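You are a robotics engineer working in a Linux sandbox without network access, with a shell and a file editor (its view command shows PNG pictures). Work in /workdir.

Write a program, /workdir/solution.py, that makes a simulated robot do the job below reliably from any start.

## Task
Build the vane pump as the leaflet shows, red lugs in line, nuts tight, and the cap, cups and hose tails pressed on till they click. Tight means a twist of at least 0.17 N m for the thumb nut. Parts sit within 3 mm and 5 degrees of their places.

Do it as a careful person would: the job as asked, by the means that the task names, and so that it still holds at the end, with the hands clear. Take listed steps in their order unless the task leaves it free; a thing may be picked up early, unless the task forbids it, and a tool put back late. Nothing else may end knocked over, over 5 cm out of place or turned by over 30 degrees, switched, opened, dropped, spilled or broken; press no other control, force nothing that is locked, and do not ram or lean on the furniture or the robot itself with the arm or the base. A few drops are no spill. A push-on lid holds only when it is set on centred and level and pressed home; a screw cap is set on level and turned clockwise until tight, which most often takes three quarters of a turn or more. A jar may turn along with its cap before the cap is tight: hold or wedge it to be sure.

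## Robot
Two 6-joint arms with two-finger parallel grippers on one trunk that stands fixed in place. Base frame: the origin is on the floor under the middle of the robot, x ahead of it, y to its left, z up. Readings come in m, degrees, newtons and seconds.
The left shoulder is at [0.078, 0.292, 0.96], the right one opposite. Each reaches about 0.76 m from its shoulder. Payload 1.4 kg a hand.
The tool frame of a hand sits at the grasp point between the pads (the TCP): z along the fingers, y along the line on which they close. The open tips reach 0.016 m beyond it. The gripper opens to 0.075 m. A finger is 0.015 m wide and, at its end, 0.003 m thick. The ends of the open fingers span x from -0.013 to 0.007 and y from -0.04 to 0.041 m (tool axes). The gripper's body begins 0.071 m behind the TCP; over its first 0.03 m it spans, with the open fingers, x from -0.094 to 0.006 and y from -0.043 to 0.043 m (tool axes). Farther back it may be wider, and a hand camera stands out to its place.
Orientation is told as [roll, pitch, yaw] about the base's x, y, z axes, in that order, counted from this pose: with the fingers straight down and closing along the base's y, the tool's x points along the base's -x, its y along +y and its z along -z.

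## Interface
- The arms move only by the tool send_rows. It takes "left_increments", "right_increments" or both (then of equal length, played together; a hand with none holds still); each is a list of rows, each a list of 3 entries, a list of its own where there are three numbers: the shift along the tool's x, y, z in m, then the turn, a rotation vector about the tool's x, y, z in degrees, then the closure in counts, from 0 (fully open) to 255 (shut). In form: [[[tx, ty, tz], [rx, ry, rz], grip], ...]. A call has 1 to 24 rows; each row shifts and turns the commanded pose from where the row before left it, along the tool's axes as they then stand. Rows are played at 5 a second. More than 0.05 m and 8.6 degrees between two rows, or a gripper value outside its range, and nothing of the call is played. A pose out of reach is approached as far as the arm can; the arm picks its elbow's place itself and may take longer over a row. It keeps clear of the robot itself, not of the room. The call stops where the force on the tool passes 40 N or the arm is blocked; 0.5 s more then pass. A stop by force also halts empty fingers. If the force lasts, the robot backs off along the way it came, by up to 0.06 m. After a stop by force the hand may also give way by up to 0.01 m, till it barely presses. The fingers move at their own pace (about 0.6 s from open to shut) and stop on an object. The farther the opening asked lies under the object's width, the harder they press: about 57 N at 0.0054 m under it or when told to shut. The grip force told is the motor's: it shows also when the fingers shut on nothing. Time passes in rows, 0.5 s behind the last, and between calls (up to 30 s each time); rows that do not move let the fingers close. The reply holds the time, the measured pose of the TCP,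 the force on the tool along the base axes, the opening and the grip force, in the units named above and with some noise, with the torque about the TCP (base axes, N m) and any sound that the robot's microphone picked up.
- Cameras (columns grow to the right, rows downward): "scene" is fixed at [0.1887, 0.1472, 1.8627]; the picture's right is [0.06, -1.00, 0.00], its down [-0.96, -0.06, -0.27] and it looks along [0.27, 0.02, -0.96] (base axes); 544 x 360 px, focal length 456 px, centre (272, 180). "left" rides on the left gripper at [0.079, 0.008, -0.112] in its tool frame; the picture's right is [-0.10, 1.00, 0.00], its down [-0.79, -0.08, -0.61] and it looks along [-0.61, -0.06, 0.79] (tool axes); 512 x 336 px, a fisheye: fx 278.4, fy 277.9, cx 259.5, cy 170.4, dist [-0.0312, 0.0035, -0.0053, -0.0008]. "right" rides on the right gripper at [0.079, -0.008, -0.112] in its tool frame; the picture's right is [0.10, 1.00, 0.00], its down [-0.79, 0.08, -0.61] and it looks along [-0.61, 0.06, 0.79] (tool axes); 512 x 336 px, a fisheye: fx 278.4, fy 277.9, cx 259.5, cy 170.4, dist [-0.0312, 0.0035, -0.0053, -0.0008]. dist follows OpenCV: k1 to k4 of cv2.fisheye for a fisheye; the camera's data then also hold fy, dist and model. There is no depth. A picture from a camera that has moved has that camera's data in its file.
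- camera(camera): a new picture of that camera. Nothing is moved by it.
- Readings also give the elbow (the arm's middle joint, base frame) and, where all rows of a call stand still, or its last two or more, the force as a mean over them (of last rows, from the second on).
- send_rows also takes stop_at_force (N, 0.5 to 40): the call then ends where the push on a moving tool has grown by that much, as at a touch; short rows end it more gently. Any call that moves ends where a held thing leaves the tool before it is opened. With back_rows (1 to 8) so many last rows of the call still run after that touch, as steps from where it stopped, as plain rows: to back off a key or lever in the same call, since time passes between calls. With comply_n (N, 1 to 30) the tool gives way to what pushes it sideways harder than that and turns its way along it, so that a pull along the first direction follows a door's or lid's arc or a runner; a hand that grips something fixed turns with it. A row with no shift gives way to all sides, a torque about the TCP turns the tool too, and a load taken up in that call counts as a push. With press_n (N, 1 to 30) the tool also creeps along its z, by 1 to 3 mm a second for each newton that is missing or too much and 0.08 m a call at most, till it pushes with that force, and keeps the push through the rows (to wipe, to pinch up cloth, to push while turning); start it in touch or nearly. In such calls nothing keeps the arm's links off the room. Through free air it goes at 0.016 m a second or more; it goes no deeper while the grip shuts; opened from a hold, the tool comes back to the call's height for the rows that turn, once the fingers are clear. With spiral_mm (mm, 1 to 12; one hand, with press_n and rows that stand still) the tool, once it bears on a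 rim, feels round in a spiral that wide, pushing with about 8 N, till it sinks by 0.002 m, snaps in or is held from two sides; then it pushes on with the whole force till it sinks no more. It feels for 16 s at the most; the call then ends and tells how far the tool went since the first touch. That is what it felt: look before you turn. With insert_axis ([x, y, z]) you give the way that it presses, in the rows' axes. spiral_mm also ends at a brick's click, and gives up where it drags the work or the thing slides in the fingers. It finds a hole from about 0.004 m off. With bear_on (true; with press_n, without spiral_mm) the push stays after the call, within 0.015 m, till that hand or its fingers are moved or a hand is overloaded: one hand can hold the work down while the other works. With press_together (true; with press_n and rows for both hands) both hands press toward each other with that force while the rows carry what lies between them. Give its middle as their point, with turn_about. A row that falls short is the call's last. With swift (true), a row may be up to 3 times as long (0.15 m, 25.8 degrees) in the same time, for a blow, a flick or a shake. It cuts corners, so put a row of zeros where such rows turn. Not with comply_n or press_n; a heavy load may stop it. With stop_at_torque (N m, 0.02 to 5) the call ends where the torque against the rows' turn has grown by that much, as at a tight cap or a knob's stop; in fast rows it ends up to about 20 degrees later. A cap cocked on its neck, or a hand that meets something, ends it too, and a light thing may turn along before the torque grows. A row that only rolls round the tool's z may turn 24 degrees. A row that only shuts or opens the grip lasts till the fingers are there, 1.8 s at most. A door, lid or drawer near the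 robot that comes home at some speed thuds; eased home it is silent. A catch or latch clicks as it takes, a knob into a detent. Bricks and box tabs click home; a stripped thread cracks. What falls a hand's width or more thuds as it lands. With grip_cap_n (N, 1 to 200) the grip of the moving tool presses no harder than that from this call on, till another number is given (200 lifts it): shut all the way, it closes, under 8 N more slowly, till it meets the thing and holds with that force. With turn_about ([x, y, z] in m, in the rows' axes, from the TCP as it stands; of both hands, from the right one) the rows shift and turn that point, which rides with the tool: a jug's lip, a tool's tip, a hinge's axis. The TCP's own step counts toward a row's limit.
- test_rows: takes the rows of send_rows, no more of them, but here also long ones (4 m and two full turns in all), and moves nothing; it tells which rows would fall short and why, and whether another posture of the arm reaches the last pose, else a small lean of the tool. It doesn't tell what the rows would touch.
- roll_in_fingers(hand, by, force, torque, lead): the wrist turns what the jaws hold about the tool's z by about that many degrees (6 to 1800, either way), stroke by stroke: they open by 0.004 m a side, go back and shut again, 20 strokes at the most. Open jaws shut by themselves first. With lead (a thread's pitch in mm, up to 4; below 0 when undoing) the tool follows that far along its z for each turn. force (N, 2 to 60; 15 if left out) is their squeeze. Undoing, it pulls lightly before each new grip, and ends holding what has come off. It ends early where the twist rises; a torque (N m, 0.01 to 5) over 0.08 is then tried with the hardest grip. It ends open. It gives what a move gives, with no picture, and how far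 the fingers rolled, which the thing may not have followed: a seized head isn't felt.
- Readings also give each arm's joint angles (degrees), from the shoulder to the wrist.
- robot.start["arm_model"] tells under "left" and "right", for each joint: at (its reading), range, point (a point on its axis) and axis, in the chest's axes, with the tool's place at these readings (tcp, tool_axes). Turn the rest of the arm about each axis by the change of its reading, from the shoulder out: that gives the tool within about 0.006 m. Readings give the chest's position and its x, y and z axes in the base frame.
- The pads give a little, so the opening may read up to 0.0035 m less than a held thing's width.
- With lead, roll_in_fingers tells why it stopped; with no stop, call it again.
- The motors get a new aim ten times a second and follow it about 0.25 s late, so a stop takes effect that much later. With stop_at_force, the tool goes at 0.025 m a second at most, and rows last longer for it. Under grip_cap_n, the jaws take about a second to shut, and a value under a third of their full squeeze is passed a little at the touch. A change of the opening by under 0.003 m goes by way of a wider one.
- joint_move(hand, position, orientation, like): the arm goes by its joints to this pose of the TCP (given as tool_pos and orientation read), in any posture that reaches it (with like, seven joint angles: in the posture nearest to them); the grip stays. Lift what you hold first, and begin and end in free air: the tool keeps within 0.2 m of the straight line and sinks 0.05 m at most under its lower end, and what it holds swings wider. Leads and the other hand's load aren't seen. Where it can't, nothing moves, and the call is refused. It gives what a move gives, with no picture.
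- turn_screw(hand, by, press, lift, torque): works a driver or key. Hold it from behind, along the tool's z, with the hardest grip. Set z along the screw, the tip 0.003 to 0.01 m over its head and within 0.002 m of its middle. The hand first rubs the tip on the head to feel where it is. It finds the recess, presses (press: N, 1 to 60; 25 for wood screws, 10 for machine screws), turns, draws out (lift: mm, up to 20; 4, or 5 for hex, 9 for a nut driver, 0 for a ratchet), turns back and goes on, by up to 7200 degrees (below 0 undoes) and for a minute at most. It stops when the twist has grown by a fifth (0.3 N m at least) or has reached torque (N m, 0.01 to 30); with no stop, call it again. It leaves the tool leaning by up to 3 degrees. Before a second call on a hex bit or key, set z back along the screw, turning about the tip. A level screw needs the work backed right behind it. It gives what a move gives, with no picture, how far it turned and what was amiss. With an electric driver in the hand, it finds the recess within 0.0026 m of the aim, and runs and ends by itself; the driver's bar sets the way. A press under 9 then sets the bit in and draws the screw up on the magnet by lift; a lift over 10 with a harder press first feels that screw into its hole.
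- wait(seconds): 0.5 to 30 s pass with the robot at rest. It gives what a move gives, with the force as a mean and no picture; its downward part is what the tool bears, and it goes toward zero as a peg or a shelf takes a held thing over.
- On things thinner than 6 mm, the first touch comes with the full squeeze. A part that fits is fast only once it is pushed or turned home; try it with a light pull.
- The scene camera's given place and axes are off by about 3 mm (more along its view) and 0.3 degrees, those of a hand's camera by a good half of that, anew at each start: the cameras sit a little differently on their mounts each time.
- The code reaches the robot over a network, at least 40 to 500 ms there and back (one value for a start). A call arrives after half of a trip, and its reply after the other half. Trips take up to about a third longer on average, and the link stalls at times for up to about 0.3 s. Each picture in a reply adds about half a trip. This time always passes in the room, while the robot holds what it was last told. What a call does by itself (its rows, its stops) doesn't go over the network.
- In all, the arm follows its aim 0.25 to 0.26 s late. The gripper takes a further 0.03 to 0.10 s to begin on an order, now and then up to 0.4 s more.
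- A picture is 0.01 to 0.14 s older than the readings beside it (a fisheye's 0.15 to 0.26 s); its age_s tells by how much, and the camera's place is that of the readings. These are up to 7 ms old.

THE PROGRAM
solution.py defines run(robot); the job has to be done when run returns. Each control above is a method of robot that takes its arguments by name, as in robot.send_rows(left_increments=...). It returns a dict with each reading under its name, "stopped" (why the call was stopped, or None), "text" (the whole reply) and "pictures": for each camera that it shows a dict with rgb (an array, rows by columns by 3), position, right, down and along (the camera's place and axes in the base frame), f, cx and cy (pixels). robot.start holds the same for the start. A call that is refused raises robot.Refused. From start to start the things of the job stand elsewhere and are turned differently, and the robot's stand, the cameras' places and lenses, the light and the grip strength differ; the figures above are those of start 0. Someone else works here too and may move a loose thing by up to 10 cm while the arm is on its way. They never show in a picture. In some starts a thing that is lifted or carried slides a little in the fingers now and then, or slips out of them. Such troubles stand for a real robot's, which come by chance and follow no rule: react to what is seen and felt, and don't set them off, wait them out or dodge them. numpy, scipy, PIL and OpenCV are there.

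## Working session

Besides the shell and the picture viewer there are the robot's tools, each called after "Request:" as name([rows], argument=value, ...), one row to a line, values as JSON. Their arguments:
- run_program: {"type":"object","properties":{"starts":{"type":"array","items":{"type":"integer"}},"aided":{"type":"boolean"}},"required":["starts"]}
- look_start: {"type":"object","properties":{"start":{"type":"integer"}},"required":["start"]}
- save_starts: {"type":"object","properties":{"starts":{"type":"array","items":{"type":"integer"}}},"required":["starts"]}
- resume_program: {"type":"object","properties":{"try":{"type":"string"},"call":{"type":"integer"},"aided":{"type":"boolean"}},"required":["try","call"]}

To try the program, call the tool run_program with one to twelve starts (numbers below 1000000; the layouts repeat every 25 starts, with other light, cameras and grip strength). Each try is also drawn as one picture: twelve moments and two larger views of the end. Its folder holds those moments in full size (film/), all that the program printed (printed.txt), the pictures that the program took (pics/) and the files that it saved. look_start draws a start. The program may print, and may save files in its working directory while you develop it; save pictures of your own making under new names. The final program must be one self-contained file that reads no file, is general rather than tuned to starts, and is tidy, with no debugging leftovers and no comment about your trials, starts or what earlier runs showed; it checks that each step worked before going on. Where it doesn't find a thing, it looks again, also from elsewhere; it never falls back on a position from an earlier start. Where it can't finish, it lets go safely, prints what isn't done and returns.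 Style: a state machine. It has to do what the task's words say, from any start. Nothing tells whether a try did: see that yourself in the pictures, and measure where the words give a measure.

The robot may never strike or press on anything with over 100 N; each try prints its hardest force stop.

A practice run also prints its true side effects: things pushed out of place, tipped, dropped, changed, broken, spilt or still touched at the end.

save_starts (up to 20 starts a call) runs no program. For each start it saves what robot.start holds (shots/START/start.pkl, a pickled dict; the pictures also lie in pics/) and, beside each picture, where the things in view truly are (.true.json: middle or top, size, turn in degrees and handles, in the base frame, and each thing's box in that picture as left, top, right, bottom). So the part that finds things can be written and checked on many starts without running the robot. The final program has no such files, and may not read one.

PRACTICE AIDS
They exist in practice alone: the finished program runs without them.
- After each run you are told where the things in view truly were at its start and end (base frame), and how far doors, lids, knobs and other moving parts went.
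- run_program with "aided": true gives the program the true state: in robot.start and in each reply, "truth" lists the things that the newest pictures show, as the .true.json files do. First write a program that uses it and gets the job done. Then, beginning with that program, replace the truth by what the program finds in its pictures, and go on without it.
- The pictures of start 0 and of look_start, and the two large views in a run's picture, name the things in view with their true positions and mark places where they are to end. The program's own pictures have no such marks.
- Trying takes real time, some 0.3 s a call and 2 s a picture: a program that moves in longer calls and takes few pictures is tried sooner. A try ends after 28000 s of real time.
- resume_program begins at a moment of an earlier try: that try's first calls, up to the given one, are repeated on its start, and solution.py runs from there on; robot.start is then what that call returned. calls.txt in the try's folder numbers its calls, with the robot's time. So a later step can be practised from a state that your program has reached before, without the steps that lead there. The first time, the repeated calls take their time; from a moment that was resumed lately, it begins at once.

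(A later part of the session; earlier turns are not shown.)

```bash
cd /workdir; cat src/00_head.py src/10_geo.py
```

```text
"""Builds the vane pump of the leaflet with two arms, guided by the hand cameras."""
import contextlib
import copy
import functools
import heapq
import itertools
import math

import cv2
import numpy as np
from scipy.spatial.transform import Rotation

MM = 0.001
TABLE = 0.74
UP = np.array([0.0, 0.0, 1.0])


# ---------------------------------------------------------------- poses

def turn(axis, degrees):
    """Rotation matrix about a named axis."""
    c, s = math.cos(math.radians(degrees)), math.sin(math.radians(degrees))
    i, j = {"x": (1, 2), "y": (2, 0), "z": (0, 1)}[axis]
    R = np.eye(3)
    R[i, i], R[i, j], R[j, i], R[j, j] = c, -s, s, c
    return R


def from_rotvec(radians):
    return cv2.Rodrigues(np.asarray(radians, float))[0]


def to_rotvec(R):
    sine = np.array([R[2, 1] - R[1, 2], R[0, 2] - R[2, 0], R[1, 0] - R[0, 1]]) / 2
    size, cosine = math.hypot(*sine), (R[0, 0] + R[1, 1] + R[2, 2] - 1) / 2
    if cosine < -0.9:
        return Rotation.from_matrix(R).as_rotvec()
    return sine * math.atan2(size, cosine) / max(size, 1e-15)


def pose(position=(0, 0, 0), R=None):
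    T = np.eye(4)
    T[:3, 3] = position
    if R is not None:
        T[:3, :3] = R
    return T


def inverse(T):
    return pose(-T[:3, :3].T @ T[:3, 3], T[:3, :3].T)


def carry(T, points):
    return np.asarray(points, float) @ T[:3, :3].T + T[:3, 3]


def shifted(T, step):
    return pose(T[:3, 3] + step, T[:3, :3])


def turned_about(T, R, point):
    return pose(point + R @ (T[:3, 3] - point), R @ T[:3, :3])


def unit(v):
    return v / np.maximum(np.linalg.norm(v, axis=-1, keepdims=True), 1e-12)


def wrap(degrees, period=360.0):
    return (degrees + period / 2) % period - period / 2


def heading(v):
    return math.degrees(math.atan2(v[1], v[0]))


def flat(degrees):
    """Level unit vector with this heading."""
    return turn("z", degrees)[:, 0]


def angle_between(a, b):
    return math.degrees(math.acos(np.clip(unit(a) @ unit(b), -1, 1)))


def swing(a, b):
    """Smallest rotation that takes direction a to direction b."""
    return from_rotvec(unit(np.cross(a, b)) * math.radians(angle_between(a, b)))


# ---------------------------------------------------------------- shapes

class Shape:
    """Upright cylinders and prisms, given in mm, with sample points along their edges."""

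    def __init__(self, spacing=2.0):
        self.spacing = spacing
        self.rounds, self.prisms, self.edges = [], [], []

    def circle(self, x, y, r, z, weight=1.0, dark=0):
        """dark: 1 where the inside is the darker side, -1 where the outside is."""
        count = max(10, int(2 * math.pi * round(r) / self.spacing))
        a = np.arange(count) * 2 * math.pi / count
        out = np.stack([np.cos(a), np.sin(a), 0 * a], 1)
        self.edges.append(((out * r + [x, y, z]) * MM, np.cross(UP, out), -out * dark, np.full(count, weight)))
        return self

    def line(self, a, b, weight=1.0, dark=(0, 0, 0)):
        a, b = np.array(a, float), np.array(b, float)
        count = max(2, int(np.linalg.norm(b - a) / self.spacing + 0.01))
        t = (np.arange(count)[:, None] + 0.5) / count
        self.edges.append(((a + t * (b - a)) * MM, np.tile(unit(b - a), (count, 1)),
                           np.tile(np.array(dark, float), (count, 1)), np.full(count, weight)))
        return self

    def outline(self, corners, z, weight=1.0, dark=0):
        """corners run anticlockwise."""
        for a, b in zip(corners, corners[1:] + corners[:1]):
            inward = unit(np.array([a[1] - b[1], b[0] - a[0], 0.0]))
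            self.line((*a, z), (*b, z), weight, inward * dark)
        return self

    def cylinder(self, x, y, r, z0, z1, top=1.0, side=1.0, foot=1.0, bore=None):
        """top, side and foot weigh its edges; bore is (x, y, r) of a hole that one can see through."""
        self.rounds.append((x * MM, y * MM, r * MM, z0 * MM, z1 * MM, side, bore and [v * MM for v in bore]))
        for z, weight in ((z1, top), (z0, foot)):
            if weight:
                self.circle(x, y, r, z, weight)
        return self

    def prism(self, corners, z0, z1, top=1.0, side=1.0, foot=1.0):
        self.prisms.append((np.array(corners, float) * MM, z0 * MM, z1 * MM))
        for z, weight in ((z1, top), (z0, foot)):
            if weight:
                self.outline(corners, z, weight)
        for corner in corners if side else ():
            self.line((*corner, z0), (*corner, z1), side)
        return self

    def samples(self, eye):
        """Edge points, their directions, darker sides and weights, with the outlines seen from eye."""
        edges = list(self.edges)
        for x, y, r, z0, z1, weight, _ in self.rounds:
            if not weight:
                continue
            distance = math.hypot(eye[0] - x, eye[1] - y)
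            count = max(1, int((z1 - z0) / (self.spacing * MM) + 0.01))
            z = z0 + (np.arange(count) + 0.5) / count * (z1 - z0)
            for sign in (-1, 1):
                a = math.atan2(eye[1] - y, eye[0] - x) + sign * math.acos(min(1.0, r / max(distance, 1e-9)))
                points = np.stack([0 * z + x + r * math.cos(a), 0 * z + y + r * math.sin(a), z], 1)
                edges.append((points, np.tile(UP, (count, 1)), np.zeros((count, 3)), np.full(count, weight)))
        return [np.concatenate(column) for column in zip(*edges)]

    def spans(self, start, step, grow):
        """For each solid, the range of t in which start + t * step is inside it."""
        step = np.where(np.abs(step) < 1e-9, 1e-9, step)

        def between(z0, z1):
            a, b = (z0 - grow - start[:, 2]) / step[:, 2], (z1 + grow - start[:, 2]) / step[:, 2]
            return np.minimum(a, b), np.maximum(a, b)

        def within(x, y, r):
            ox, oy = start[:, 0] - x, start[:, 1] - y
            a = step[:, 0] ** 2 + step[:, 1] ** 2
            b = (ox * step[:, 0] + oy * step[:, 1]) / a
            square = b * b - (ox * ox + oy * oy - r * r) / a
            root = np.where(square > 0, np.sqrt(np.abs(square)), -1e6)
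            return -b - root, -b + root

        for x, y, r, z0, z1, _, bore in self.rounds:
            (a, b), (c, d) = between(z0, z1), within(x, y, r + grow)
            enter, leave = np.maximum(a, c), np.minimum(b, d)
            if bore:
                c, d = within(bore[0], bore[1], bore[2] - grow)
                yield enter, np.minimum(leave, c)
                yield np.maximum(enter, d), leave
            else:
                yield enter, leave
        for corners, z0, z1 in self.prisms:
            enter, leave = between(z0, z1)
            for a, b in zip(corners, np.roll(corners, -1, 0)):
                out = unit(np.array([b[1] - a[1], a[0] - b[0]]))
                rate = step[:, :2] @ out
                t = (grow - (start[:, :2] - a) @ out) / np.where(np.abs(rate) < 1e-12, 1e-12, rate)
                enter = np.where(rate < 0, np.maximum(enter, t), enter)
                leave = np.where(rate < 0, leave, np.minimum(leave, t))
            yield enter, leave

    def hides(self, points, eye, grow=-0.1 * MM, skip=0.0):
        """Which points lie behind this shape as seen from eye, leaving out the first skip metres."""
        step = eye - points
        first = skip / np.linalg.norm(step, axis=1)
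        hidden = np.zeros(len(points), bool)
        for enter, leave in self.spans(points, step, grow):
            hidden |= np.maximum(enter, first) < np.minimum(leave, 1)
        return hidden


def rectangle(x0, x1, y0, y1):
    return [(x0, y0), (x1, y0), (x1, y1), (x0, y1)]


# ---------------------------------------------------------------- pictures

class Picture:
    """A camera's picture; eye is the camera's pose (right, down, along) as best known."""

    def __init__(self, data):
        self.rgb = np.ascontiguousarray(data["rgb"])
        self.size = self.rgb.shape[:2]
        self.focal = np.array([data["f"], data.get("fy", data["f"])])
        self.centre = np.array([data["cx"], data["cy"]]) - 0.5
        self.dist = np.asarray(data["dist"], float) if data.get("model") == "fisheye" else None
        axes = np.stack([data["right"], data["down"], data["along"]], 1)
        self.eye = pose(data["position"], Rotation.from_matrix(axes).as_matrix())
        lit = cv2.morphologyEx((self.rgb.max(2) > 2).astype(np.uint8), cv2.MORPH_CLOSE, np.ones((9, 9)))
        self.free = cv2.erode(lit, np.ones((7, 7)), borderValue=0) > 0
        self.wood = np.zeros(3, np.float32)

    @property
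    @functools.lru_cache(maxsize=4)
    def tones(self):
        smooth = cv2.GaussianBlur(self.rgb.astype(np.float32), (0, 0), 0.6)
        return smooth @ np.float32([[0.3, 1, -1], [0.5, 0, 2], [0.2, -1, -1]])

    def hues_of(self, rgb):
        """How much bluer, greener and brighter than the bench's wood these colours are, as logarithms."""
        return np.log(np.asarray(rgb, np.float32) + 8) @ np.float32([[-1, -0.5, 0], [0, 1, 1], [1, -0.5, 0]]) - self.wood

    def bent(self, angle):
        return angle * (1 + sum(k * angle ** (2 * i + 2) for i, k in enumerate(self.dist)))

    def pixels(self, local):
        """Pixels of points given in the camera's axes."""
        if self.dist is None:
            return self.centre + self.focal * local[..., :2] / np.maximum(local[..., 2:], 1e-6)
        r = np.maximum(np.hypot(local[..., 0], local[..., 1]), 1e-12)
        angle = np.arctan2(r, local[..., 2])
        radius = self.bent(np.minimum(angle, 1.3)) + np.maximum(angle - 1.3, 0)
        return self.centre + self.focal * local[..., :2] * (radius / r)[..., None]

    def project(self, points):
        return self.pixels(carry(inverse(self.eye), points))

    def rays(self, pixels):
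        """Directions of sight through these pixels, in the base frame."""
        xy = (np.asarray(pixels, float) - self.centre) / self.focal
        r = np.maximum(np.linalg.norm(xy, axis=-1, keepdims=True), 1e-9)
        angle = np.arctan(r) if self.dist is None else r.copy()
        for _ in range(0 if self.dist is None else 8):
            angle += r - self.bent(angle)
        return np.concatenate([xy / r * np.sin(angle), np.cos(angle)], -1) @ self.eye[:3, :3].T

    def on_level(self, pixels, z):
        rays = self.rays(pixels)
        return self.eye[:3, 3] + rays * (z - self.eye[2, 3]) / np.minimum(rays[..., 2:], -1e-3)

    def shows(self, pixels):
        x, y = np.round(pixels[..., 0]).astype(int), np.round(pixels[..., 1]).astype(int)
        inside = (x >= 0) & (y >= 0) & (x < self.size[1]) & (y < self.size[0])
        return inside & self.free[np.clip(y, 0, self.size[0] - 1), np.clip(x, 0, self.size[1] - 1)]

    def hide(self, points, margin):
        """Leaves the convex outline of these points out of all measuring."""
        hull = cv2.convexHull(np.clip(np.round(self.project(points)), -2000, 2000).astype(np.int32))
        mask = cv2.fillConvexPoly(np.zeros(self.size, np.uint8), hull, 1)
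        cv2.polylines(mask, [hull], True, 1, 2 * margin + 1)
        self.free = self.free & (mask == 0)

    @functools.lru_cache(maxsize=2)
    def edges(self):
        """How clearly an edge runs through each pixel, for eight directions of its normal."""
        gx, gy = (cv2.Sobel(self.tones, -1, *d) / 8 / (self.tones[..., :1] + 30) for d in ((1, 0), (0, 1)))
        xx, xy, yy = (gx * gx).sum(2), (gx * gy).sum(2), (gy * gy).sum(2)
        return [np.clip(((xx - yy) * math.cos(a) + 2 * xy * math.sin(a)) / (xx + yy + 0.04 ** 2), 0, 1) ** 3
                for a in np.arange(8) * math.pi / 4]


def read(image, pixels):
    """Values of an image between its pixels; pixels is an array of rows of (x, y)."""
    return cv2.remap(image, np.ascontiguousarray(pixels, np.float32), None, cv2.INTER_CUBIC,
                     borderMode=cv2.BORDER_REPLICATE)


# ---------------------------------------------------------------- fitting shapes to edges

def edge_offsets(picture, pixels, normals, dark, reach):
    """Colour steps across each edge point: their offsets in pixels and their strengths."""
    s = np.arange(-reach - 1, reach + 1.01, 0.5)
    along = normals[:, ::-1] * [-1, 1]
    line = pixels[:, None] + s[:, None] * normals[:, None]
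    tones = sum(read(picture.tones, line + k * along[:, None]) for k in (-1, 0, 1)) / 3
    slope = tones[:, 2:] - tones[:, :-2]
    strength = np.where(slope[..., 0] * dark[:, None] > 0, 0, np.linalg.norm(slope, axis=2))
    a, b, c = strength[:, :-2], strength[:, 1:-1], strength[:, 2:]
    peak = (b >= a) & (b > c)
    offsets = s[2:-2] + np.where(peak, 0.25 * (a - c) / np.minimum(a - 2 * b + c, -1e-9), 0)
    return offsets, np.where(peak, b / (tones[:, 2:-2, 0] + 30), 0)


def visible_edges(picture, shape, T, blockers=()):
    """The shape's edge points that nothing hides, in its own frame."""
    eye = carry(inverse(T), picture.eye[:3, 3])
    points, runs, dark, weights = shape.samples(eye)
    keep = ~shape.hides(points, eye) & ~shape.hides(points, eye, 0.8 * MM, 8 * MM)
    for other, place in blockers:
        into = inverse(place)
        keep &= ~other.hides(carry(into @ T, points), carry(into, picture.eye[:3, 3]), 1.2 * MM)
    return points[keep], runs[keep], dark[keep], weights[keep]


def edge_pixels(picture, T, points, runs, dark):
    pixels = picture.project(carry(T, points))
    normals = unit(picture.project(carry(T, points + runs * 1e-4)) - pixels)[:, ::-1] * [1, -1]
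    return pixels, normals, np.sign(((picture.project(carry(T, points + dark * 1e-4)) - pixels) * normals).sum(1))


def best_shifts(picture, shape, T, reach, blockers=(), count=1, blur=1.0):
    """Turns of the shape about the camera that lay its edges best on the picture's: (score, pose)."""
    points, runs, dark, weights = visible_edges(picture, shape, T, blockers)
    pixels, normals, _ = edge_pixels(picture, T, points, runs, dark)
    bins = np.round(np.arctan2(normals[:, 1], normals[:, 0]) * 8 / math.pi).astype(int) % 8
    maps = [np.pad(np.where(picture.free, m, 0.15), 2 * reach, constant_values=0.15) for m in picture.edges()]
    score = np.zeros((2 * reach + 1,) * 2, np.float32)
    for (x, y), k, weight in zip(np.round(pixels).astype(int) + reach, bins, weights):
        if 0 <= x < picture.size[1] + 2 * reach and 0 <= y < picture.size[0] + 2 * reach:
            score += weight * maps[k][y:y + 2 * reach + 1, x:x + 2 * reach + 1]
    score = cv2.GaussianBlur(score, (0, 0), blur) / max(weights.sum(), 1)
    peaks = np.argwhere(score >= cv2.dilate(score, np.ones((5, 5))))
    peaks = peaks[np.argsort(-score[tuple(peaks.T)])][:count]
    middle = pixels.mean(0) if len(pixels) else picture.centre
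    return [(float(score[y, x]), turned_about(T, swing(picture.rays(middle), picture.rays(
        middle + [x - reach, y - reach])), picture.eye[:3, 3])) for y, x in peaks]


def spread(turns, slides, axes=np.eye(3)):
    """Covariance of a pose from its deviations in degrees about and mm along these axes."""
    root = np.kron(np.eye(2), axes) * np.r_[turns, slides]
    return root @ root.T + 1e-8 * np.eye(6)


def twisted(T, twist, pivot):
    return shifted(turned_about(T, from_rotvec(np.radians(twist[:3])), pivot), twist[3:] * MM)


def twist_between(A, B, pivot):
    """The turn (degrees) about the pivot and the shift (mm) that take pose A to pose B."""
    D = B @ inverse(A)
    return np.r_[np.degrees(to_rotvec(D[:3, :3])), (carry(D, pivot) - pivot) / MM]


class Fit:
    """A shape's pose, fitted to a picture's edges, given an expected pose and its spread about a pivot."""

    def __init__(self, picture, shape, expected, covariance, pivot=None, start=None, blockers=(), reach=4):
        self.pivot = expected[:3, 3] if pivot is None else pivot
        self.pose = expected if start is None else start
        self.support = self.seen = self.surprise = 0.0
        prior = self.information = np.linalg.inv(covariance)
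        widths = [w for w in (8, 6, 4, 3) if w <= reach] + [2, 2, 1.5, 1.5]
        for step, width in enumerate(widths):
            if step % 3 == 0:
                points, runs, dark, weights = visible_edges(picture, shape, self.pose, blockers)
            if len(points) < 4:
                return
            pixels, normals, darker = edge_pixels(picture, self.pose, points, runs, dark)
            offsets, strength = edge_offsets(picture, pixels, normals, darker, math.ceil(width))
            pick = (np.sqrt(np.minimum(strength, 0.2)) * np.exp(-(offsets / width) ** 2)).argmax(1)[:, None]
            offsets, strength = (np.take_along_axis(v, pick, 1)[:, 0] for v in (offsets, strength))
            shown = weights * picture.shows(pixels)
            clear = np.clip((strength - 0.015) / 0.06, 0, 1)
            rates = np.stack([((picture.project(carry(twisted(self.pose, d, self.pivot), points)) - pixels)
                               * normals).sum(1) for d in np.eye(6) * 0.01], 1) / 0.01
            away = twist_between(expected, self.pose, self.pivot)
            change = np.zeros(6)
            for _ in range(3):
                left = offsets - rates @ change
                trust = shown * clear / (1 + (left / (0.3 * width)) ** 2) / 0.8
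                self.information = prior + rates.T @ (rates * trust[:, None])
                change = np.linalg.solve(self.information, rates.T @ (trust * offsets) - prior @ away)
            self.pose = twisted(self.pose, change, self.pivot)
            self.seen = float(shown.sum())
            self.support = float((shown * clear * np.exp(-(left / 0.9) ** 2)).sum() / max(self.seen, 1))
            self.surprise = math.sqrt((away + change) @ prior @ (away + change))
```

```bash
cd /workdir; cat src/20_arm.py
```

```text
# ---------------------------------------------------------------- the arm's geometry

SIGN = {"left": 1, "right": -1}
UPPER_ARM, FOREARM, WRIST, ELBOW_BEND = 0.264, 0.2523, 0.0738, 13.75
WRIST_TO_TCP = np.array([0.044, 0.0, 0.1665])
FINGERS_DOWN = np.diag([-1.0, 1.0, -1.0])
LOWEST = np.array([-140.0, -80.0, 26.0, -86.0, 5.0, -115.0])
HIGHEST = np.array([140.0, 112.0, 168.0, 86.0, 175.0, 115.0])
CRUISE = TABLE + 0.18


def arm_axis(side):
    return np.array([0.06, 0.3 * SIGN[side], 0.96])


def tool_pose(side, q):
    """The TCP's pose for six joint angles."""
    s = SIGN[side]
    slopes = np.radians([q[1], q[1] + q[2] - ELBOW_BEND, q[1] + q[2] + q[3]])
    links = np.array([UPPER_ARM, FOREARM, WRIST])
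    swivel = turn("z", -s * q[0])
    R = swivel @ turn("y", sum(q[1:4]) - 180) @ turn("x", s * (q[4] - 90)) @ turn("z", s * q[5]) @ FINGERS_DOWN
    wrist = swivel @ [0.02 + links @ np.sin(slopes), 0, links @ np.cos(slopes)]
    return pose(arm_axis(side) + wrist + R @ WRIST_TO_TCP, R)


def joint_angles(side, T):
    """Joint angles for one or many poses; out of reach, the elbow's angle lies just below its range."""
    s = SIGN[side]
    wrist = T[..., :3, 3] - T[..., :3, :3] @ WRIST_TO_TCP - arm_axis(side)
    swivel = np.arctan2(wrist[..., 1], wrist[..., 0])
    R, c, n = T[..., :3, :3] @ FINGERS_DOWN, np.cos(swivel)[..., None], np.sin(swivel)[..., None]
    out, across = c * R[..., 0, :] + n * R[..., 1, :], c * R[..., 1, :] - n * R[..., 0, :]
    slope = np.arctan2(out[..., 2], R[..., 2, 2]) + math.pi
    r = np.hypot(wrist[..., 0], wrist[..., 1]) - 0.02 - WRIST * np.sin(slope)
    z = wrist[..., 2] - WRIST * np.cos(slope)
    elbow = np.arccos(np.clip((r * r + z * z - UPPER_ARM ** 2 - FOREARM ** 2) / (2 * UPPER_ARM * FOREARM), -1, 1))
    elbow = np.maximum(elbow, math.radians(LOWEST[2] - ELBOW_BEND - 3))
    shoulder = np.arctan2(r, z) - np.arctan2(FOREARM * np.sin(elbow), UPPER_ARM + FOREARM * np.cos(elbow))
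    q = np.stack([-s * swivel, shoulder, elbow, slope - shoulder - elbow,
                  -s * np.arcsin(np.clip(across[..., 2], -1, 1)), s * np.arctan2(across[..., 0], across[..., 1])], -1)
    return np.degrees(q) + [0, 0, ELBOW_BEND, -ELBOW_BEND, 90, 0]


# What makes the tool lie off its reading: the joints' offsets (0-5) and sag (6-8) in degrees, the shift (9-11, mm)
# and tilt (12-13) of the arm's foot, and the errors in mm of the hand's length (14) and of the links (15-18).
USUAL_FLAWS = np.array([0, -0.2, -0.3, 0, 0, 0, 0.6, 0.8, 1.0, 3, 0, -1.5, 0, -0.55, -3, -1.3, -1.3, 0.5, 0])
FLAW_SIZES = np.array([0.7, 0.5, 0.6, 3, 2, 2, 0.2, 0.3, 0.3, 3, 3, 3, 0.3, 0.35, 3, 2.5, 2.5, 2.5, 2.5])
WORKING_POSTURE = np.array([8.0, 9.0, 100.0, 71.0, 90.0, 8.0])


def foot_shift(side, flaws):
    """The readings are zeroed so that the joints' offsets hardly move the tool in a working posture."""
    offsets = flaws[:6] - USUAL_FLAWS[:6]
    return flaws[9:12] * MM + (tool_pose(side, WORKING_POSTURE) - tool_pose(side, WORKING_POSTURE + offsets))[:3, 3]


def flawed_pose(side, q, flaws):
    slopes = np.radians([q[1], q[1] + q[2] - ELBOW_BEND, q[1] + q[2] + q[3]])
    loads = np.cumsum((np.sin(slopes) * [0.8, 0.5, 0.27])[::-1])[::-1]
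    T = tool_pose(side, q + flaws[:6] + np.r_[0, flaws[6:9] * loads, 0, 0])
    links = turn("z", -SIGN[side] * q[0]) @ [flaws[15:18] @ np.sin(slopes), flaws[18], flaws[15:18] @ np.cos(slopes)]
    T = shifted(T, foot_shift(side, flaws) + (links + T[:3, 2] * flaws[14]) * MM)
    return turned_about(T, turn("x", flaws[12]) @ turn("y", flaws[13]), arm_axis(side))


def joint_room(q):
    """Degrees left to the nearest joint limit."""
    return np.minimum(q - LOWEST, HIGHEST - q).min(-1)


def hand_axes(yaw, lean):
    """Tool axes with level closing line, the fingers leaning toward the heading yaw."""
    return turn("z", yaw) @ turn("y", -lean) @ FINGERS_DOWN


def nominal_mount(side):
    angles = [-37.77, 0, 90 + 5.6 * SIGN[side]]
    return pose([0.0788, 0.00782 * SIGN[side], -0.1132], Rotation.from_euler("xyz", angles, degrees=True).as_matrix())


# The finger's corners as the hand camera sees them, in mm: x, distance from the inner face, z.
FINGER_TIP, FINGER_KINK, FINGER_SHOULDER = (7.53, 1.7, 11.27), (7.9, 6.2, -15.4), (8.08, 21.41, -52.13)
FINGER_BACK = (-6.43, 0, 16.38), (-45.76, 0, -42.97)


def finger_points(corners, sign, width):
    return (np.array(corners, float) + [0, width / 2, 0]) * [1, sign, 1]


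def finger_outline(width):
    """Edges of both fingers that stand out against the bench."""
    shape = Shape(2.5)
    for sign in (1, -1):
        tip, kink, shoulder, a, b = finger_points([FINGER_TIP, FINGER_KINK, FINGER_SHOULDER, *FINGER_BACK], sign, width)
        for start, end, inward in ((tip, kink, -sign), (kink, shoulder, -sign), (a, b, sign)):
            shape.line(start + 0.1 * (end - start), start + 0.9 * (end - start), dark=(0, inward, 0))
        shape.line(tip - [0, 0.8 * sign, 0], tip - [0, 0.2 * sign, 0], 2.0, (0, 0, -1))
    return shape


def gripper_outlines(side, width):
    """Convex pieces of the gripper that cover part of its camera's picture, in mm."""
    for sign in (1, -1):
        yield finger_points([FINGER_TIP, FINGER_KINK, (8, 0, 11), (8, 0, -15), FINGER_BACK[0], (-27, 0, -15)], sign, width)
        yield finger_points([FINGER_KINK, FINGER_SHOULDER, (8, 0, -15), (-27, 0, -15), (6, 24, -64), (6, 0, -66),
                             (-62, 0, -66), (-30, 24, -70)], sign, width)
    for y in range(-42, 42, 14):
        yield np.array([(x, y + step, z) for x in (6, -90) for step in (0, 14) for z in (-74.5, -110)])
    for y in (-20, -1, 18):
        yield np.array([(x, (width / 2 - y - step) * SIGN[side], z)
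                        for x in (6, -8) for step in (0, 19) for z in (-64, -76)])


# ---------------------------------------------------------------- one arm

class Arm:
    """Moves one arm by its true poses and takes its pictures."""

    LAG = np.array([0.25, 0.7, 0.55, 0.28, 0.3, 0.25])

    def __init__(self, robot, side):
        self.robot, self.side = robot, side
        self.errors = USUAL_FLAWS
        self.mount = self.first_mount = nominal_mount(side)
        self.grip, self.wood = 0, np.zeros(3, np.float32)
        self.note(robot.start)
        self.aim = self.reading

    def note(self, reply):
        self.reply, self.stopped = reply, reply["stopped"]
        R = Rotation.from_euler("xyz", reply[self.side + "_orientation"], degrees=True).as_matrix()
        self.reading = pose(reply[self.side + "_tool_pos"], R @ FINGERS_DOWN)
        self.force = np.array(reply.get(self.side + "_mean force", reply[self.side + "_wrist_force"]))
        self.torque = np.array(reply[self.side + "_wrist_torque"])
        self.width = reply[self.side + "_gripper_width"] / MM
        self.squeeze = reply[self.side + "_grasp_force"]

    def true_pose(self, reading, errors=None):
        q = joint_angles(self.side, reading)
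        return flawed_pose(self.side, q, self.errors if errors is None else errors)

    @property
    def pose(self):
        return self.true_pose(self.reading)

    @property
    def joints(self):
        return joint_angles(self.side, self.reading)

    def rough_joints(self, T):
        """About what the joints must read for the tool to lie truly at one or many poses."""
        moved = np.array(T)
        moved[..., :3, 3] -= foot_shift(self.side, self.errors) + T[..., :3, 2] * self.errors[14] * MM
        return joint_angles(self.side, moved) - self.errors[:6] - [0, 0.3, 0.6, 0, 0, 0]

    def joints_for(self, T):
        wanted = q = self.rough_joints(T)
        for _ in range(2):
            q = q + wanted - self.rough_joints(flawed_pose(self.side, q, self.errors))
        return q

    def picture(self, data=None):
        picture = Picture(data or self.robot.camera(camera=self.side)["pictures"][self.side])
        picture.reading = picture.eye @ inverse(nominal_mount(self.side))
        picture.arm = self
        self.place(picture)
        for piece in gripper_outlines(self.side, self.width):
            picture.hide(carry(picture.tool, piece * MM), 3)
        return picture

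    def place(self, picture):
        picture.tool = self.true_pose(picture.reading)
        picture.eye, picture.wood = picture.tool @ self.mount, self.wood

    def find_mount(self, data):
        """Fits the camera's place on the hand to the open fingers in its picture."""
        picture, shape = Picture(data), finger_outline(self.width)
        picture.eye = self.mount
        loose = spread([0.15] * 3, [0.9, 0.9, 2.2], self.mount[:3, :3])
        start = best_shifts(picture, shape, np.eye(4), 8)[0][1]
        fit = Fit(picture, shape, np.eye(4), loose, self.mount[:3, 3], start, reach=8)
        fit = Fit(picture, shape, np.eye(4), loose, self.mount[:3, 3], fit.pose, reach=4)
        if fit.support > 0.6:
            self.mount = self.first_mount = inverse(fit.pose) @ self.mount
        return fit

    def play(self, aims, grip=None, **options):
        """Sends the commanded pose through these poses; ends early at a stop."""
        self.grip = self.grip if grip is None else int(np.clip(round(grip), 0, 255))
        steps, last = [], self.aim
        for aim in aims:
            twist = twist_between(last, aim, last[:3, 3])
            count = max(1, math.ceil(max(np.linalg.norm(twist[:3]) / 8.4, np.linalg.norm(twist[3:]) / 49)))
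            steps += [twisted(last, twist * (k + 1) / count, last[:3, 3]) for k in range(count)]
            last = aim
        for first in range(0, len(steps), 24):
            chain = [self.aim] + steps[first:first + 24]
            moves = [inverse(a) @ b for a, b in zip(chain, chain[1:])]
            rows = [[m[:3, 3].round(7).tolist(), np.degrees(to_rotvec(m[:3, :3])).round(5).tolist(), self.grip]
                    for m in moves]
            self.note(self.robot.send_rows(**{self.side + "_increments": rows}, **options))
            self.aim = chain[-1]
            if self.stopped or "out of reach" in self.reply["text"]:
                self.let_aim_follow()
                return False
        return True

    def let_aim_follow(self):
        """After a call that ended early, makes the commanded pose a known one again."""
        self.aim = self.reading
        if not self.stopped:
            with contextlib.suppress(self.robot.Refused):
                self.note(self.robot.joint_move(hand=self.side, position=self.reply[self.side + "_tool_pos"],
                                                orientation=self.reply[self.side + "_orientation"]))

    def reach(self, path, rest=1, grip=None, **options):
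        """Follows joint angles as they shall read, leading each moving joint by its friction lag."""
        held = joint_angles(self.side, self.reading)
        lead = np.clip(joint_angles(self.side, self.aim) - held, -self.LAG, self.LAG)
        aims = []
        for q in path:
            share = np.clip(np.abs(q - held) / 0.3, 0, 1)
            lead = lead + share * (np.sign(q - held) * self.LAG - lead)
            aims.append(tool_pose(self.side, np.clip(q + lead, LOWEST - 1, HIGHEST + 1)))
            held = q
        return self.play(aims + aims[-1:] * rest, grip, **options)

    def line(self, T, pace=20.0):
        """Joint angles along the straight way to T, pace mm a row at the most."""
        start = self.pose
        twist = twist_between(start, T, start[:3, 3])
        count = max(1, math.ceil(max(np.linalg.norm(twist[:3]) * 3, np.linalg.norm(twist[3:])) / pace))
        return [self.joints_for(twisted(start, twist * (k + 1) / count, start[:3, 3])) for k in range(count)]

    def move(self, T, pace=20.0, **options):
        return self.reach(self.line(T, pace), **options)

    def open_to(self, width, rows=3, **options):
        return self.play([self.aim] * rows, 255 * (1 - width / 75), **options)

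    def raised(self, q, height):
        """The posture with the TCP at least this high, as nearly over its place as the joints allow."""
        T = tool_pose(self.side, q)
        if T[2, 3] >= height:
            return q
        return np.clip(joint_angles(self.side, shifted(T, UP * (height - T[2, 3]))), LOWEST, HIGHEST)

    def way(self, start, end, height):
        """Joint angles from one posture up to this height, across, and down to another."""
        def climb(q):
            z = tool_pose(self.side, q)[2, 3]
            return [q] + [self.raised(q, h) for h in np.linspace(z, height, math.ceil(max(height - z, 0) / 0.03) + 1)[1:]]

        up, down = climb(start), climb(end)[::-1]
        a, b = tool_pose(self.side, up[-1]), tool_pose(self.side, down[0])
        count = math.ceil(max(np.abs(down[0] - up[-1]).max() / 6, np.linalg.norm(b[:3, 3] - a[:3, 3]) / 0.04, 1))
        across = [self.raised(up[-1] + t * (down[0] - up[-1]), min(a[2, 3], b[2, 3])) for t in np.arange(1, count) / count]
        return up[1:] + across + down

    def travel(self, T, height=CRUISE, **options):
        return self.reach(self.way(joint_angles(self.side, self.reading), self.joints_for(T), height), **options)
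```

```bash
cd /workdir; cat src/30_parts.py src/40_cal.py src/45_find.py; cat dev/load.py dev/lib1.py dev/ds.py
```

```text
# ---------------------------------------------------------------- the pump and its parts, in mm

DECK, HOUSING, BOLT_CIRCLE, SHAFT_X, WING = 17.4, 51.2, 41.5, -3.5, 88.0
PORT_X, POST_X, POST_SEAT, POST_TOP, STUD_TOP, SHAFT_TOP = -37.5, 14.5, 29.5, 52.0, 98.4, 105.4
STUDS = [flat(a)[:2] * BOLT_CIRCLE for a in (0, 120, 240)]
DOWELS = [flat(a)[:2] * BOLT_CIRCLE for a in (60, -60)]


def base_shape():
    shape = Shape(2.5).prism(rectangle(-65.4, 58.2, -114.8, 114.8), 0, DECK, 0, 0, 0)
    for z in (0, DECK):
        for a, b in (((-65.4, -104), (-65.4, 104)), ((58.2, -104), (58.2, 104)),
                     ((-56, 114.8), (48, 114.8)), ((-56, -114.8), (48, -114.8))):
            shape.line((*a, z), (*b, z))
    shape.cylinder(0, 0, 52, DECK, HOUSING, side=0).prism(rectangle(-55.5, -51.5, -5.8, 5.8), DECK, 50.2)
    for y in (WING, -WING):
        shape.circle(PORT_X, y, 5.1, DECK, dark=1).outline(rectangle(-62.5, -50, y - 13.1, y + 13.1), DECK)
        shape.cylinder(POST_X, y, 19.9, DECK, 23.4, side=0).cylinder(POST_X, y, 13.6, 23.4, POST_SEAT, side=0)
        shape.cylinder(POST_X, y, 3.75, POST_SEAT, POST_TOP, foot=0)
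    for hole in DOWELS:
        shape.circle(*hole, 3.9, HOUSING, dark=1)
    for stud in STUDS:
        shape.cylinder(*stud, 2.85, HOUSING, STUD_TOP, foot=0)
    shape.prism(rectangle(SHAFT_X - 5.3, SHAFT_X + 5.3, -5.3, 5.3), HOUSING, 78.2)
    return shape.cylinder(SHAFT_X, 0, 4.9, 78.2, SHAFT_TOP, foot=0)


# ---------------------------------------------------------------- learning where the hands truly are

class Calibration:
    """Finds the pump's place and both arms' misreadings from the hand cameras' views of the pump."""

    SIZES = np.r_[FLAW_SIZES, 0.1, 0.1, 0.1, 0.3, 0.3, 0.4]
    EACH = len(SIZES)

    def __init__(self, arms, pump):
        self.arms, self.views = arms, []
        self.prior = np.r_[np.tile(np.r_[USUAL_FLAWS, np.zeros(6)], 2), pump[:2, 3] / MM, heading(pump[:, 0])]
        self.firmness = np.diag(np.r_[self.SIZES, self.SIZES, 50, 50, 10] ** -2.0)
        self.values, self.covariance = self.prior.copy(), np.linalg.inv(self.firmness)

    def pump_of(self, values):
        return pose([values[-3] * MM, values[-2] * MM, TABLE], turn("z", values[-1]))

    @property
    def pump(self):
        return self.pump_of(self.values)

    def share_of(self, arm, values):
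        """An arm's flaws and its camera's place."""
        own = values[self.EACH * self.arms.index(arm):][:self.EACH]
        return own[:-6], twisted(arm.first_mount, own[-6:], arm.first_mount[:3, 3])

    def seen_pump(self, arm, q, values):
        """The pump's pose in the camera's axes."""
        flaws, mount = self.share_of(arm, values)
        return inverse(flawed_pose(arm.side, q, flaws) @ mount) @ self.pump_of(values)

    def linearised(self, arm, reading):
        q, first = joint_angles(arm.side, reading), self.EACH * self.arms.index(arm)
        here, rates = self.seen_pump(arm, q, self.values), np.zeros((6, len(self.values)))
        for i in [*range(first, first + self.EACH), -3, -2, -1]:
            moved = self.seen_pump(arm, q, self.values + 0.01 * np.eye(len(self.values))[i])
            rates[:, i] = twist_between(here, moved, np.zeros(3)) / 0.01
        return here, rates

    def doubt(self, picture):
        """Covariance of the pump's pose about the camera, as this picture will show it."""
        rates, axes = self.linearised(picture.arm, picture.reading)[1], np.kron(np.eye(2), picture.eye[:3, :3])
        return axes @ rates @ self.covariance @ rates.T @ axes.T + spread([0.25] * 3, [1.0] * 3)

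    def add(self, picture, fit):
        axes = np.kron(np.eye(2), picture.eye[:3, :3])
        noise = axes.T @ np.linalg.inv(fit.information) @ axes * 4 + spread([0.07] * 3, [0.3] * 3)
        self.views.append({"arm": picture.arm, "reading": picture.reading, "weight": np.linalg.inv(noise),
                           "seen": inverse(picture.eye) @ fit.pose, "at": self.values + 99})
        for _ in range(3):
            self.solve()
        for arm in self.arms:
            arm.errors, arm.mount = self.share_of(arm, self.values)

    def learn(self, picture, shape, blockers=()):
        """Fits the pump's shape to a picture and takes that in; None where it is not seen well."""
        picture.arm.place(picture)
        if share_shown(picture, shape, self.pump) < 0.3:
            return None
        fit = locate(picture, shape, self.pump, self.doubt(picture), blockers)
        if fit.support < 0.6:
            return None
        self.add(picture, fit)
        return fit

    def solve(self):
        firmness, pull = self.firmness.copy(), self.firmness @ (self.prior - self.values)
        for view in self.views:
            if np.abs(view["at"] - self.values).max() > 2:
                here, view["rates"] = self.linearised(view["arm"], view["reading"])
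                view["at"], view["miss"] = self.values, twist_between(here, view["seen"], np.zeros(3))
                view.setdefault("fresh", True)
            miss = view["miss"] - view["rates"] @ (self.values - view["at"])
            trust = 1.0 if view["fresh"] else 1 / (1 + miss @ view["weight"] @ miss / 25)
            view["fresh"] = False
            firmness += trust * view["rates"].T @ view["weight"] @ view["rates"]
            pull += trust * view["rates"].T @ view["weight"] @ miss
        self.covariance = np.linalg.inv(firmness)
        self.values = self.values + self.covariance @ pull


def locate(picture, shape, expected, doubt, blockers=()):
    """The best fit of a large shape whose pose about the camera is in doubt by this covariance."""
    eye = picture.eye[:3, 3]
    loose = math.sqrt(np.diag(doubt)[:3].max()) + math.sqrt(np.diag(doubt)[3:].max()) / 4
    starts = [(1.0, expected)]
    if loose > 0.8:
        turns = (0,) if loose < 1.5 else (-5, -2.5, 0, 2.5, 5)
        starts = [found for a in turns for found in best_shifts(
            picture, shape, turned_about(expected, turn("z", a), expected[:3, 3]), min(50, int(15 * loose)), blockers,
            blur=1.5)]
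    starts = sorted(starts, key=lambda found: -found[0])[:3]
    fits = [Fit(picture, shape, expected, doubt * 4, eye, start, blockers, 6) for _, start in starts]
    return Fit(picture, shape, expected, doubt * 16, eye, max(fits, key=lambda fit: fit.support).pose, blockers)


# ---------------------------------------------------------------- finding the pump

CELL = 4 * MM
BENCH = np.stack(np.meshgrid(np.arange(0.14, 0.92, CELL), np.arange(-0.66, 0.80, CELL), [TABLE], indexing="ij"), -1)[:, :, 0]


def on_bench(picture, image, z=TABLE):
    """An image laid on the bench's grid, and where the picture shows that grid."""
    pixels = picture.project(BENCH + UP * (z - TABLE))
    return read(image, pixels), picture.shows(pixels)


def learn_wood(arm, pictures):
    """Takes the bench's colour in this arm's camera as the measure of all other colours."""
    within_reach = np.linalg.norm(BENCH[..., :2] - [0.5, 0], axis=-1) < 0.4
    own = [picture for picture in pictures if picture.arm is arm]
    colours = np.concatenate([rgb[shown & within_reach] for rgb, shown in (on_bench(p, p.rgb) for p in own)])
    arm.wood = arm.wood + own[0].hues_of(np.median(colours, 0))
    for picture in own:
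        arm.place(picture)


def pump_guesses(pictures):
    """Poses at which the pump's blue base may lie, the likeliest first."""
    blue, seen = np.zeros(BENCH.shape[:2], np.float32), np.ones(BENCH.shape[:2], np.float32)
    for picture in pictures:
        colours, shown = on_bench(picture, picture.rgb, TABLE + DECK * MM)
        blue += shown * (np.abs(picture.hues_of(colours) - [0.76, 0, -0.2]) < [0.15, 0.1, 0.6]).all(-1)
        seen += shown
    guesses = []
    for yaw in range(-90, 90, 10):
        local = np.abs(np.moveaxis(np.mgrid[-40:41, -40:41], 0, -1) * CELL / MM @ turn("z", yaw)[:2, :2])
        deck = (local < [62, 115]).all(-1) * 2.0 - (local < [85, 138]).all(-1)
        score = cv2.filter2D(blue / seen, -1, deck)
        guesses.append((score.max(), yaw, BENCH[np.unravel_index(score.argmax(), score.shape)]))
    return [pose(middle, turn("z", yaw + half)) for _, yaw, middle in sorted(guesses, key=lambda g: -g[0])[:3]
            for half in (0, 180)]


def share_shown(picture, shape, T):
    return picture.shows(picture.project(carry(T, shape.samples(UP)[0]))).mean()


def find_pump(arms, pictures):
    """A calibration from all these pictures, or None where they do not show the pump."""
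    shape, tried = base_shape(), []
    for rank, guess in itertools.product(range(3), pump_guesses(pictures)):
        picture = sorted(pictures, key=lambda p: -share_shown(p, shape, guess) ** 2 / math.dist(p.eye[:3, 3], guess[:3, 3]))[rank]
        tried.append((locate(picture, shape, guess, spread([3] * 3, [15] * 3)), picture))
        if tried[-1][0].support > 0.72:
            break
    fit, first = max(tried, key=lambda entry: entry[0].support)
    if fit.support < 0.55:
        return None
    calibration = Calibration(arms, fit.pose)
    calibration.add(first, fit)
    near = [p for p in pictures if p is not first and math.dist(p.eye[:3, 3], fit.pose[:3, 3]) < 0.48]
    near.sort(key=lambda p: math.dist(p.eye[:3, 3], fit.pose[:3, 3]) / max(share_shown(p, shape, fit.pose), 0.01))
    for _ in range(2):
        near = [picture for picture in near if not calibration.learn(picture, shape)]
    return calibration
import glob,sys,types
def load(upto='99'):
    m=types.ModuleType('sol'); sys.modules['sol']=m
    for f in sorted(glob.glob('/workdir/src/*.py')):
        if f.split('/')[-1][:2]<=upto: exec(compile(open(f).read(),f,'exec'),m.__dict__)
    return m
load()
import sys
import load; from sol import *
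import pickle,time
np.set_printoptions(linewidth=220,suppress=True,precision=2)
class Tap:
    """records pictures and truth"""
    def __init__(s,robot): s.r=robot; s.start=robot.start; s.Refused=robot.Refused; s.truth=[]; s.n=0
    def __getattr__(s,n):
        def f(**k):
            x=getattr(s.r,n)(**k); s.n+=1
            if n=='camera': s.last=x
            if not hasattr(Tap,'f'): Tap.f=open('trace.txt','w',buffering=1)
            Tap.f.write('%d %s %s\n%s\n'%(s.n,n,{a:(len(b) if 'incr' in a else b) for a,b in k.items()},'' if n=='camera' else x['text']))
            if x.get('truth'): s.truth=x['truth']
            return x
        return f
def park(a): return a.travel(pose([0.27,0.37*SIGN[a.side],1.0],hand_axes(10*SIGN[a.side],10)))
SURVEY={'left':[(0.27,0.12,-6,0),(0.40,0.12,0,-10),(0.52,0.16,12,-15),(0.52,0.40,12,5),(0.40,0.42,0,0),(0.27,0.40,-6,0)],
 'right':[(0.27,-0.10,-6,0),(0.40,-0.10,0,0),(0.51,-0.13,12,15),(0.52,-0.33,12,0),(0.40,-0.33,0,0),(0.27,-0.33,-6,0)]}
def look_at(arm,point,yaw,lean,dist,up=0.22,roll=0):
    R=hand_axes(yaw,lean)@turn('x',roll); E=pose(R=R)@arm.mount
    return pose(point-E[:3,3]-E[:3,:3]@unit(np.array([0,-up,1.]))*dist,R)
def begin(robot,keep=None):
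    arms=[Arm(robot,h) for h in SIGN]; pics=[]
    for a in arms:
        a.find_mount(robot.start['pictures'][a.side]); a.grip=255; park(a)
    for a in arms:
        for x,y,lean,yaw in SURVEY[a.side]:
            a.travel(pose([x,y,0.925],hand_axes(yaw,lean)),rest=2); pics.append(a.picture())
            if keep is not None: keep(pics[-1],'survey')
        park(a)
    sh=base_shape()
    for a in arms: learn_wood(a,pics)
    C=find_pump(arms,pics)
    def learn(q):
        P=C.pump; f=C.learn(q,sh); print('  cal',q.arm.side,f and '%.2f %d'%(f.support,f.seen),f and twist_between(P,f.pose,q.tool[:3,3]))
    for a in arms:
        tgt=C.pump[:3,3]+UP*0.03; az=heading(tgt-arm_axis(a.side))
        for off,lean0 in ((-65,0),(0,25),(65,0)):
            c=[(abs(o-off)/30+abs(l-lean0)/10+d*20,look_at(a,tgt,az+o,l,d)) for o in (off,off*.75,off*.5) for l in (0,10,20,30) for d in (0.24,0.27,0.3,0.34)]
            c=[(k,T) for k,T in c if joint_room(a.joints_for(T))>2 and T[2,3]>0.885 and T[0,3]>0.24 and (T@a.mount)[0,3]>0.2]
            if not c: print('no view',a.side,off); continue
            a.travel(min(c,key=lambda x:x[0])[1],rest=2); q=a.picture(); pics.append(q); learn(q)
            if keep is not None: keep(q,'cal')
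        park(a)
    for q in pics: q.arm.place(q)
    print('pump',C.values[-3:])
    return arms,C,pics
def dump(L,C,name='data.pkl',**k):
    out=[]
    for p,tag,data,truth,w in L:
        p.arm.place(p); out.append(dict(data=data,tag=tag,truth=truth,eye=p.eye,tool=p.tool,reading=p.reading,wood=p.wood,side=p.arm.side,width=w))
    pickle.dump(dict(views=out,pump=C.pump,errors=[a.errors for a in C.arms],mounts=[a.mount for a in C.arms],**k),open(name,'wb'))
def view(v):
    p=Picture(v['data']); p.eye=v['eye']; p.tool=v['tool']; p.tag=v['tag']; p.side=v['side']; p.wood=v.get('wood',p.wood)
    for piece in gripper_outlines(v['side'],v['width']): p.hide(carry(p.tool,piece*MM),3)
    return p
def truths(views):
    T=[]
    for v in views:
        for t in v['truth'] or []:
            if not any(o['name']==t['name'] and np.hypot(*(np.array(o['centre'])-t['centre'])[:2])<0.004 for o in T): T.append(t)
    return T

def logged(f):
    def run(robot):
        out=sys.stdout; sys.stdout=open('log.txt','w',buffering=1); t=time.time()
        try: f(robot)
        except Exception:
            import traceback; traceback.print_exc(file=sys.stdout); traceback.print_exc(file=out)
        pickle.dump(LAGS,open('lags.pkl','wb')); print('real',time.time()-t); sys.stdout=out
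    return run
def save_state(name,*objs):
    import io
    class P(pickle.Pickler):
        def persistent_id(s,o): return 'robot' if isinstance(o,Tap) else None
    with open(name,'wb') as f: P(f).dump(objs)
def load_state(name,robot):
    class U(pickle.Unpickler):
        def persistent_load(s,i): return robot
    return U(open(name,'rb')).load()

_play=Arm.play
LAGS=[]
def _p(a,aims,grip=None,**o):
    q0=joint_angles(a.side,a.reading); a0=joint_angles(a.side,a.aim); ok=_play(a,aims,grip,**o)
    LAGS.append(dict(side=a.side,q0=q0,a0=a0,aims=joint_angles(a.side,np.array(aims)),q=joint_angles(a.side,a.reading),ok=ok,o=o,force=a.force,width=a.width)); return ok
Arm.play=_p
from lib1 import *
from mont import mont
def path(s): return '/workdir/runs/%s_start%d'%('013' if s<2 else '014' if s<14 else '015',s)
def get(s):
    D=pickle.load(open(path(s)+'/data2.pkl','rb')); D['pics']=[view(v) for v in D['views']]; D['T']=truths(D['views']); return D
def ortho(pics,k=2):
    G=np.stack(np.meshgrid(np.arange(0.88,0.16,-k*MM),np.arange(0.72,-0.62,-k*MM),[TABLE+.004],indexing='ij'),-1)[:,:,0]
    best=np.full(G.shape[:2],-1.); im=np.zeros((*G.shape[:2],3),np.uint8)
    for p in pics:
        px=p.project(G); d=p.eye[:3,3]-G; q=np.where(p.shows(px),d[...,2]/np.linalg.norm(d,axis=-1),-2); m=q>best; im[m]=read(p.rgb,px)[m]; best[m]=q[m]
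    return im
if __name__=='__main__':
    ims=[];idx=eval(sys.argv[1]) if 0 else None
    import sys
    idx=eval(sys.argv[1])
    for s in idx: ims.append(ortho(get(s)['pics'][:12]))
    mont(ims,'/workdir/v/a.png',3,1,list(idx))
```

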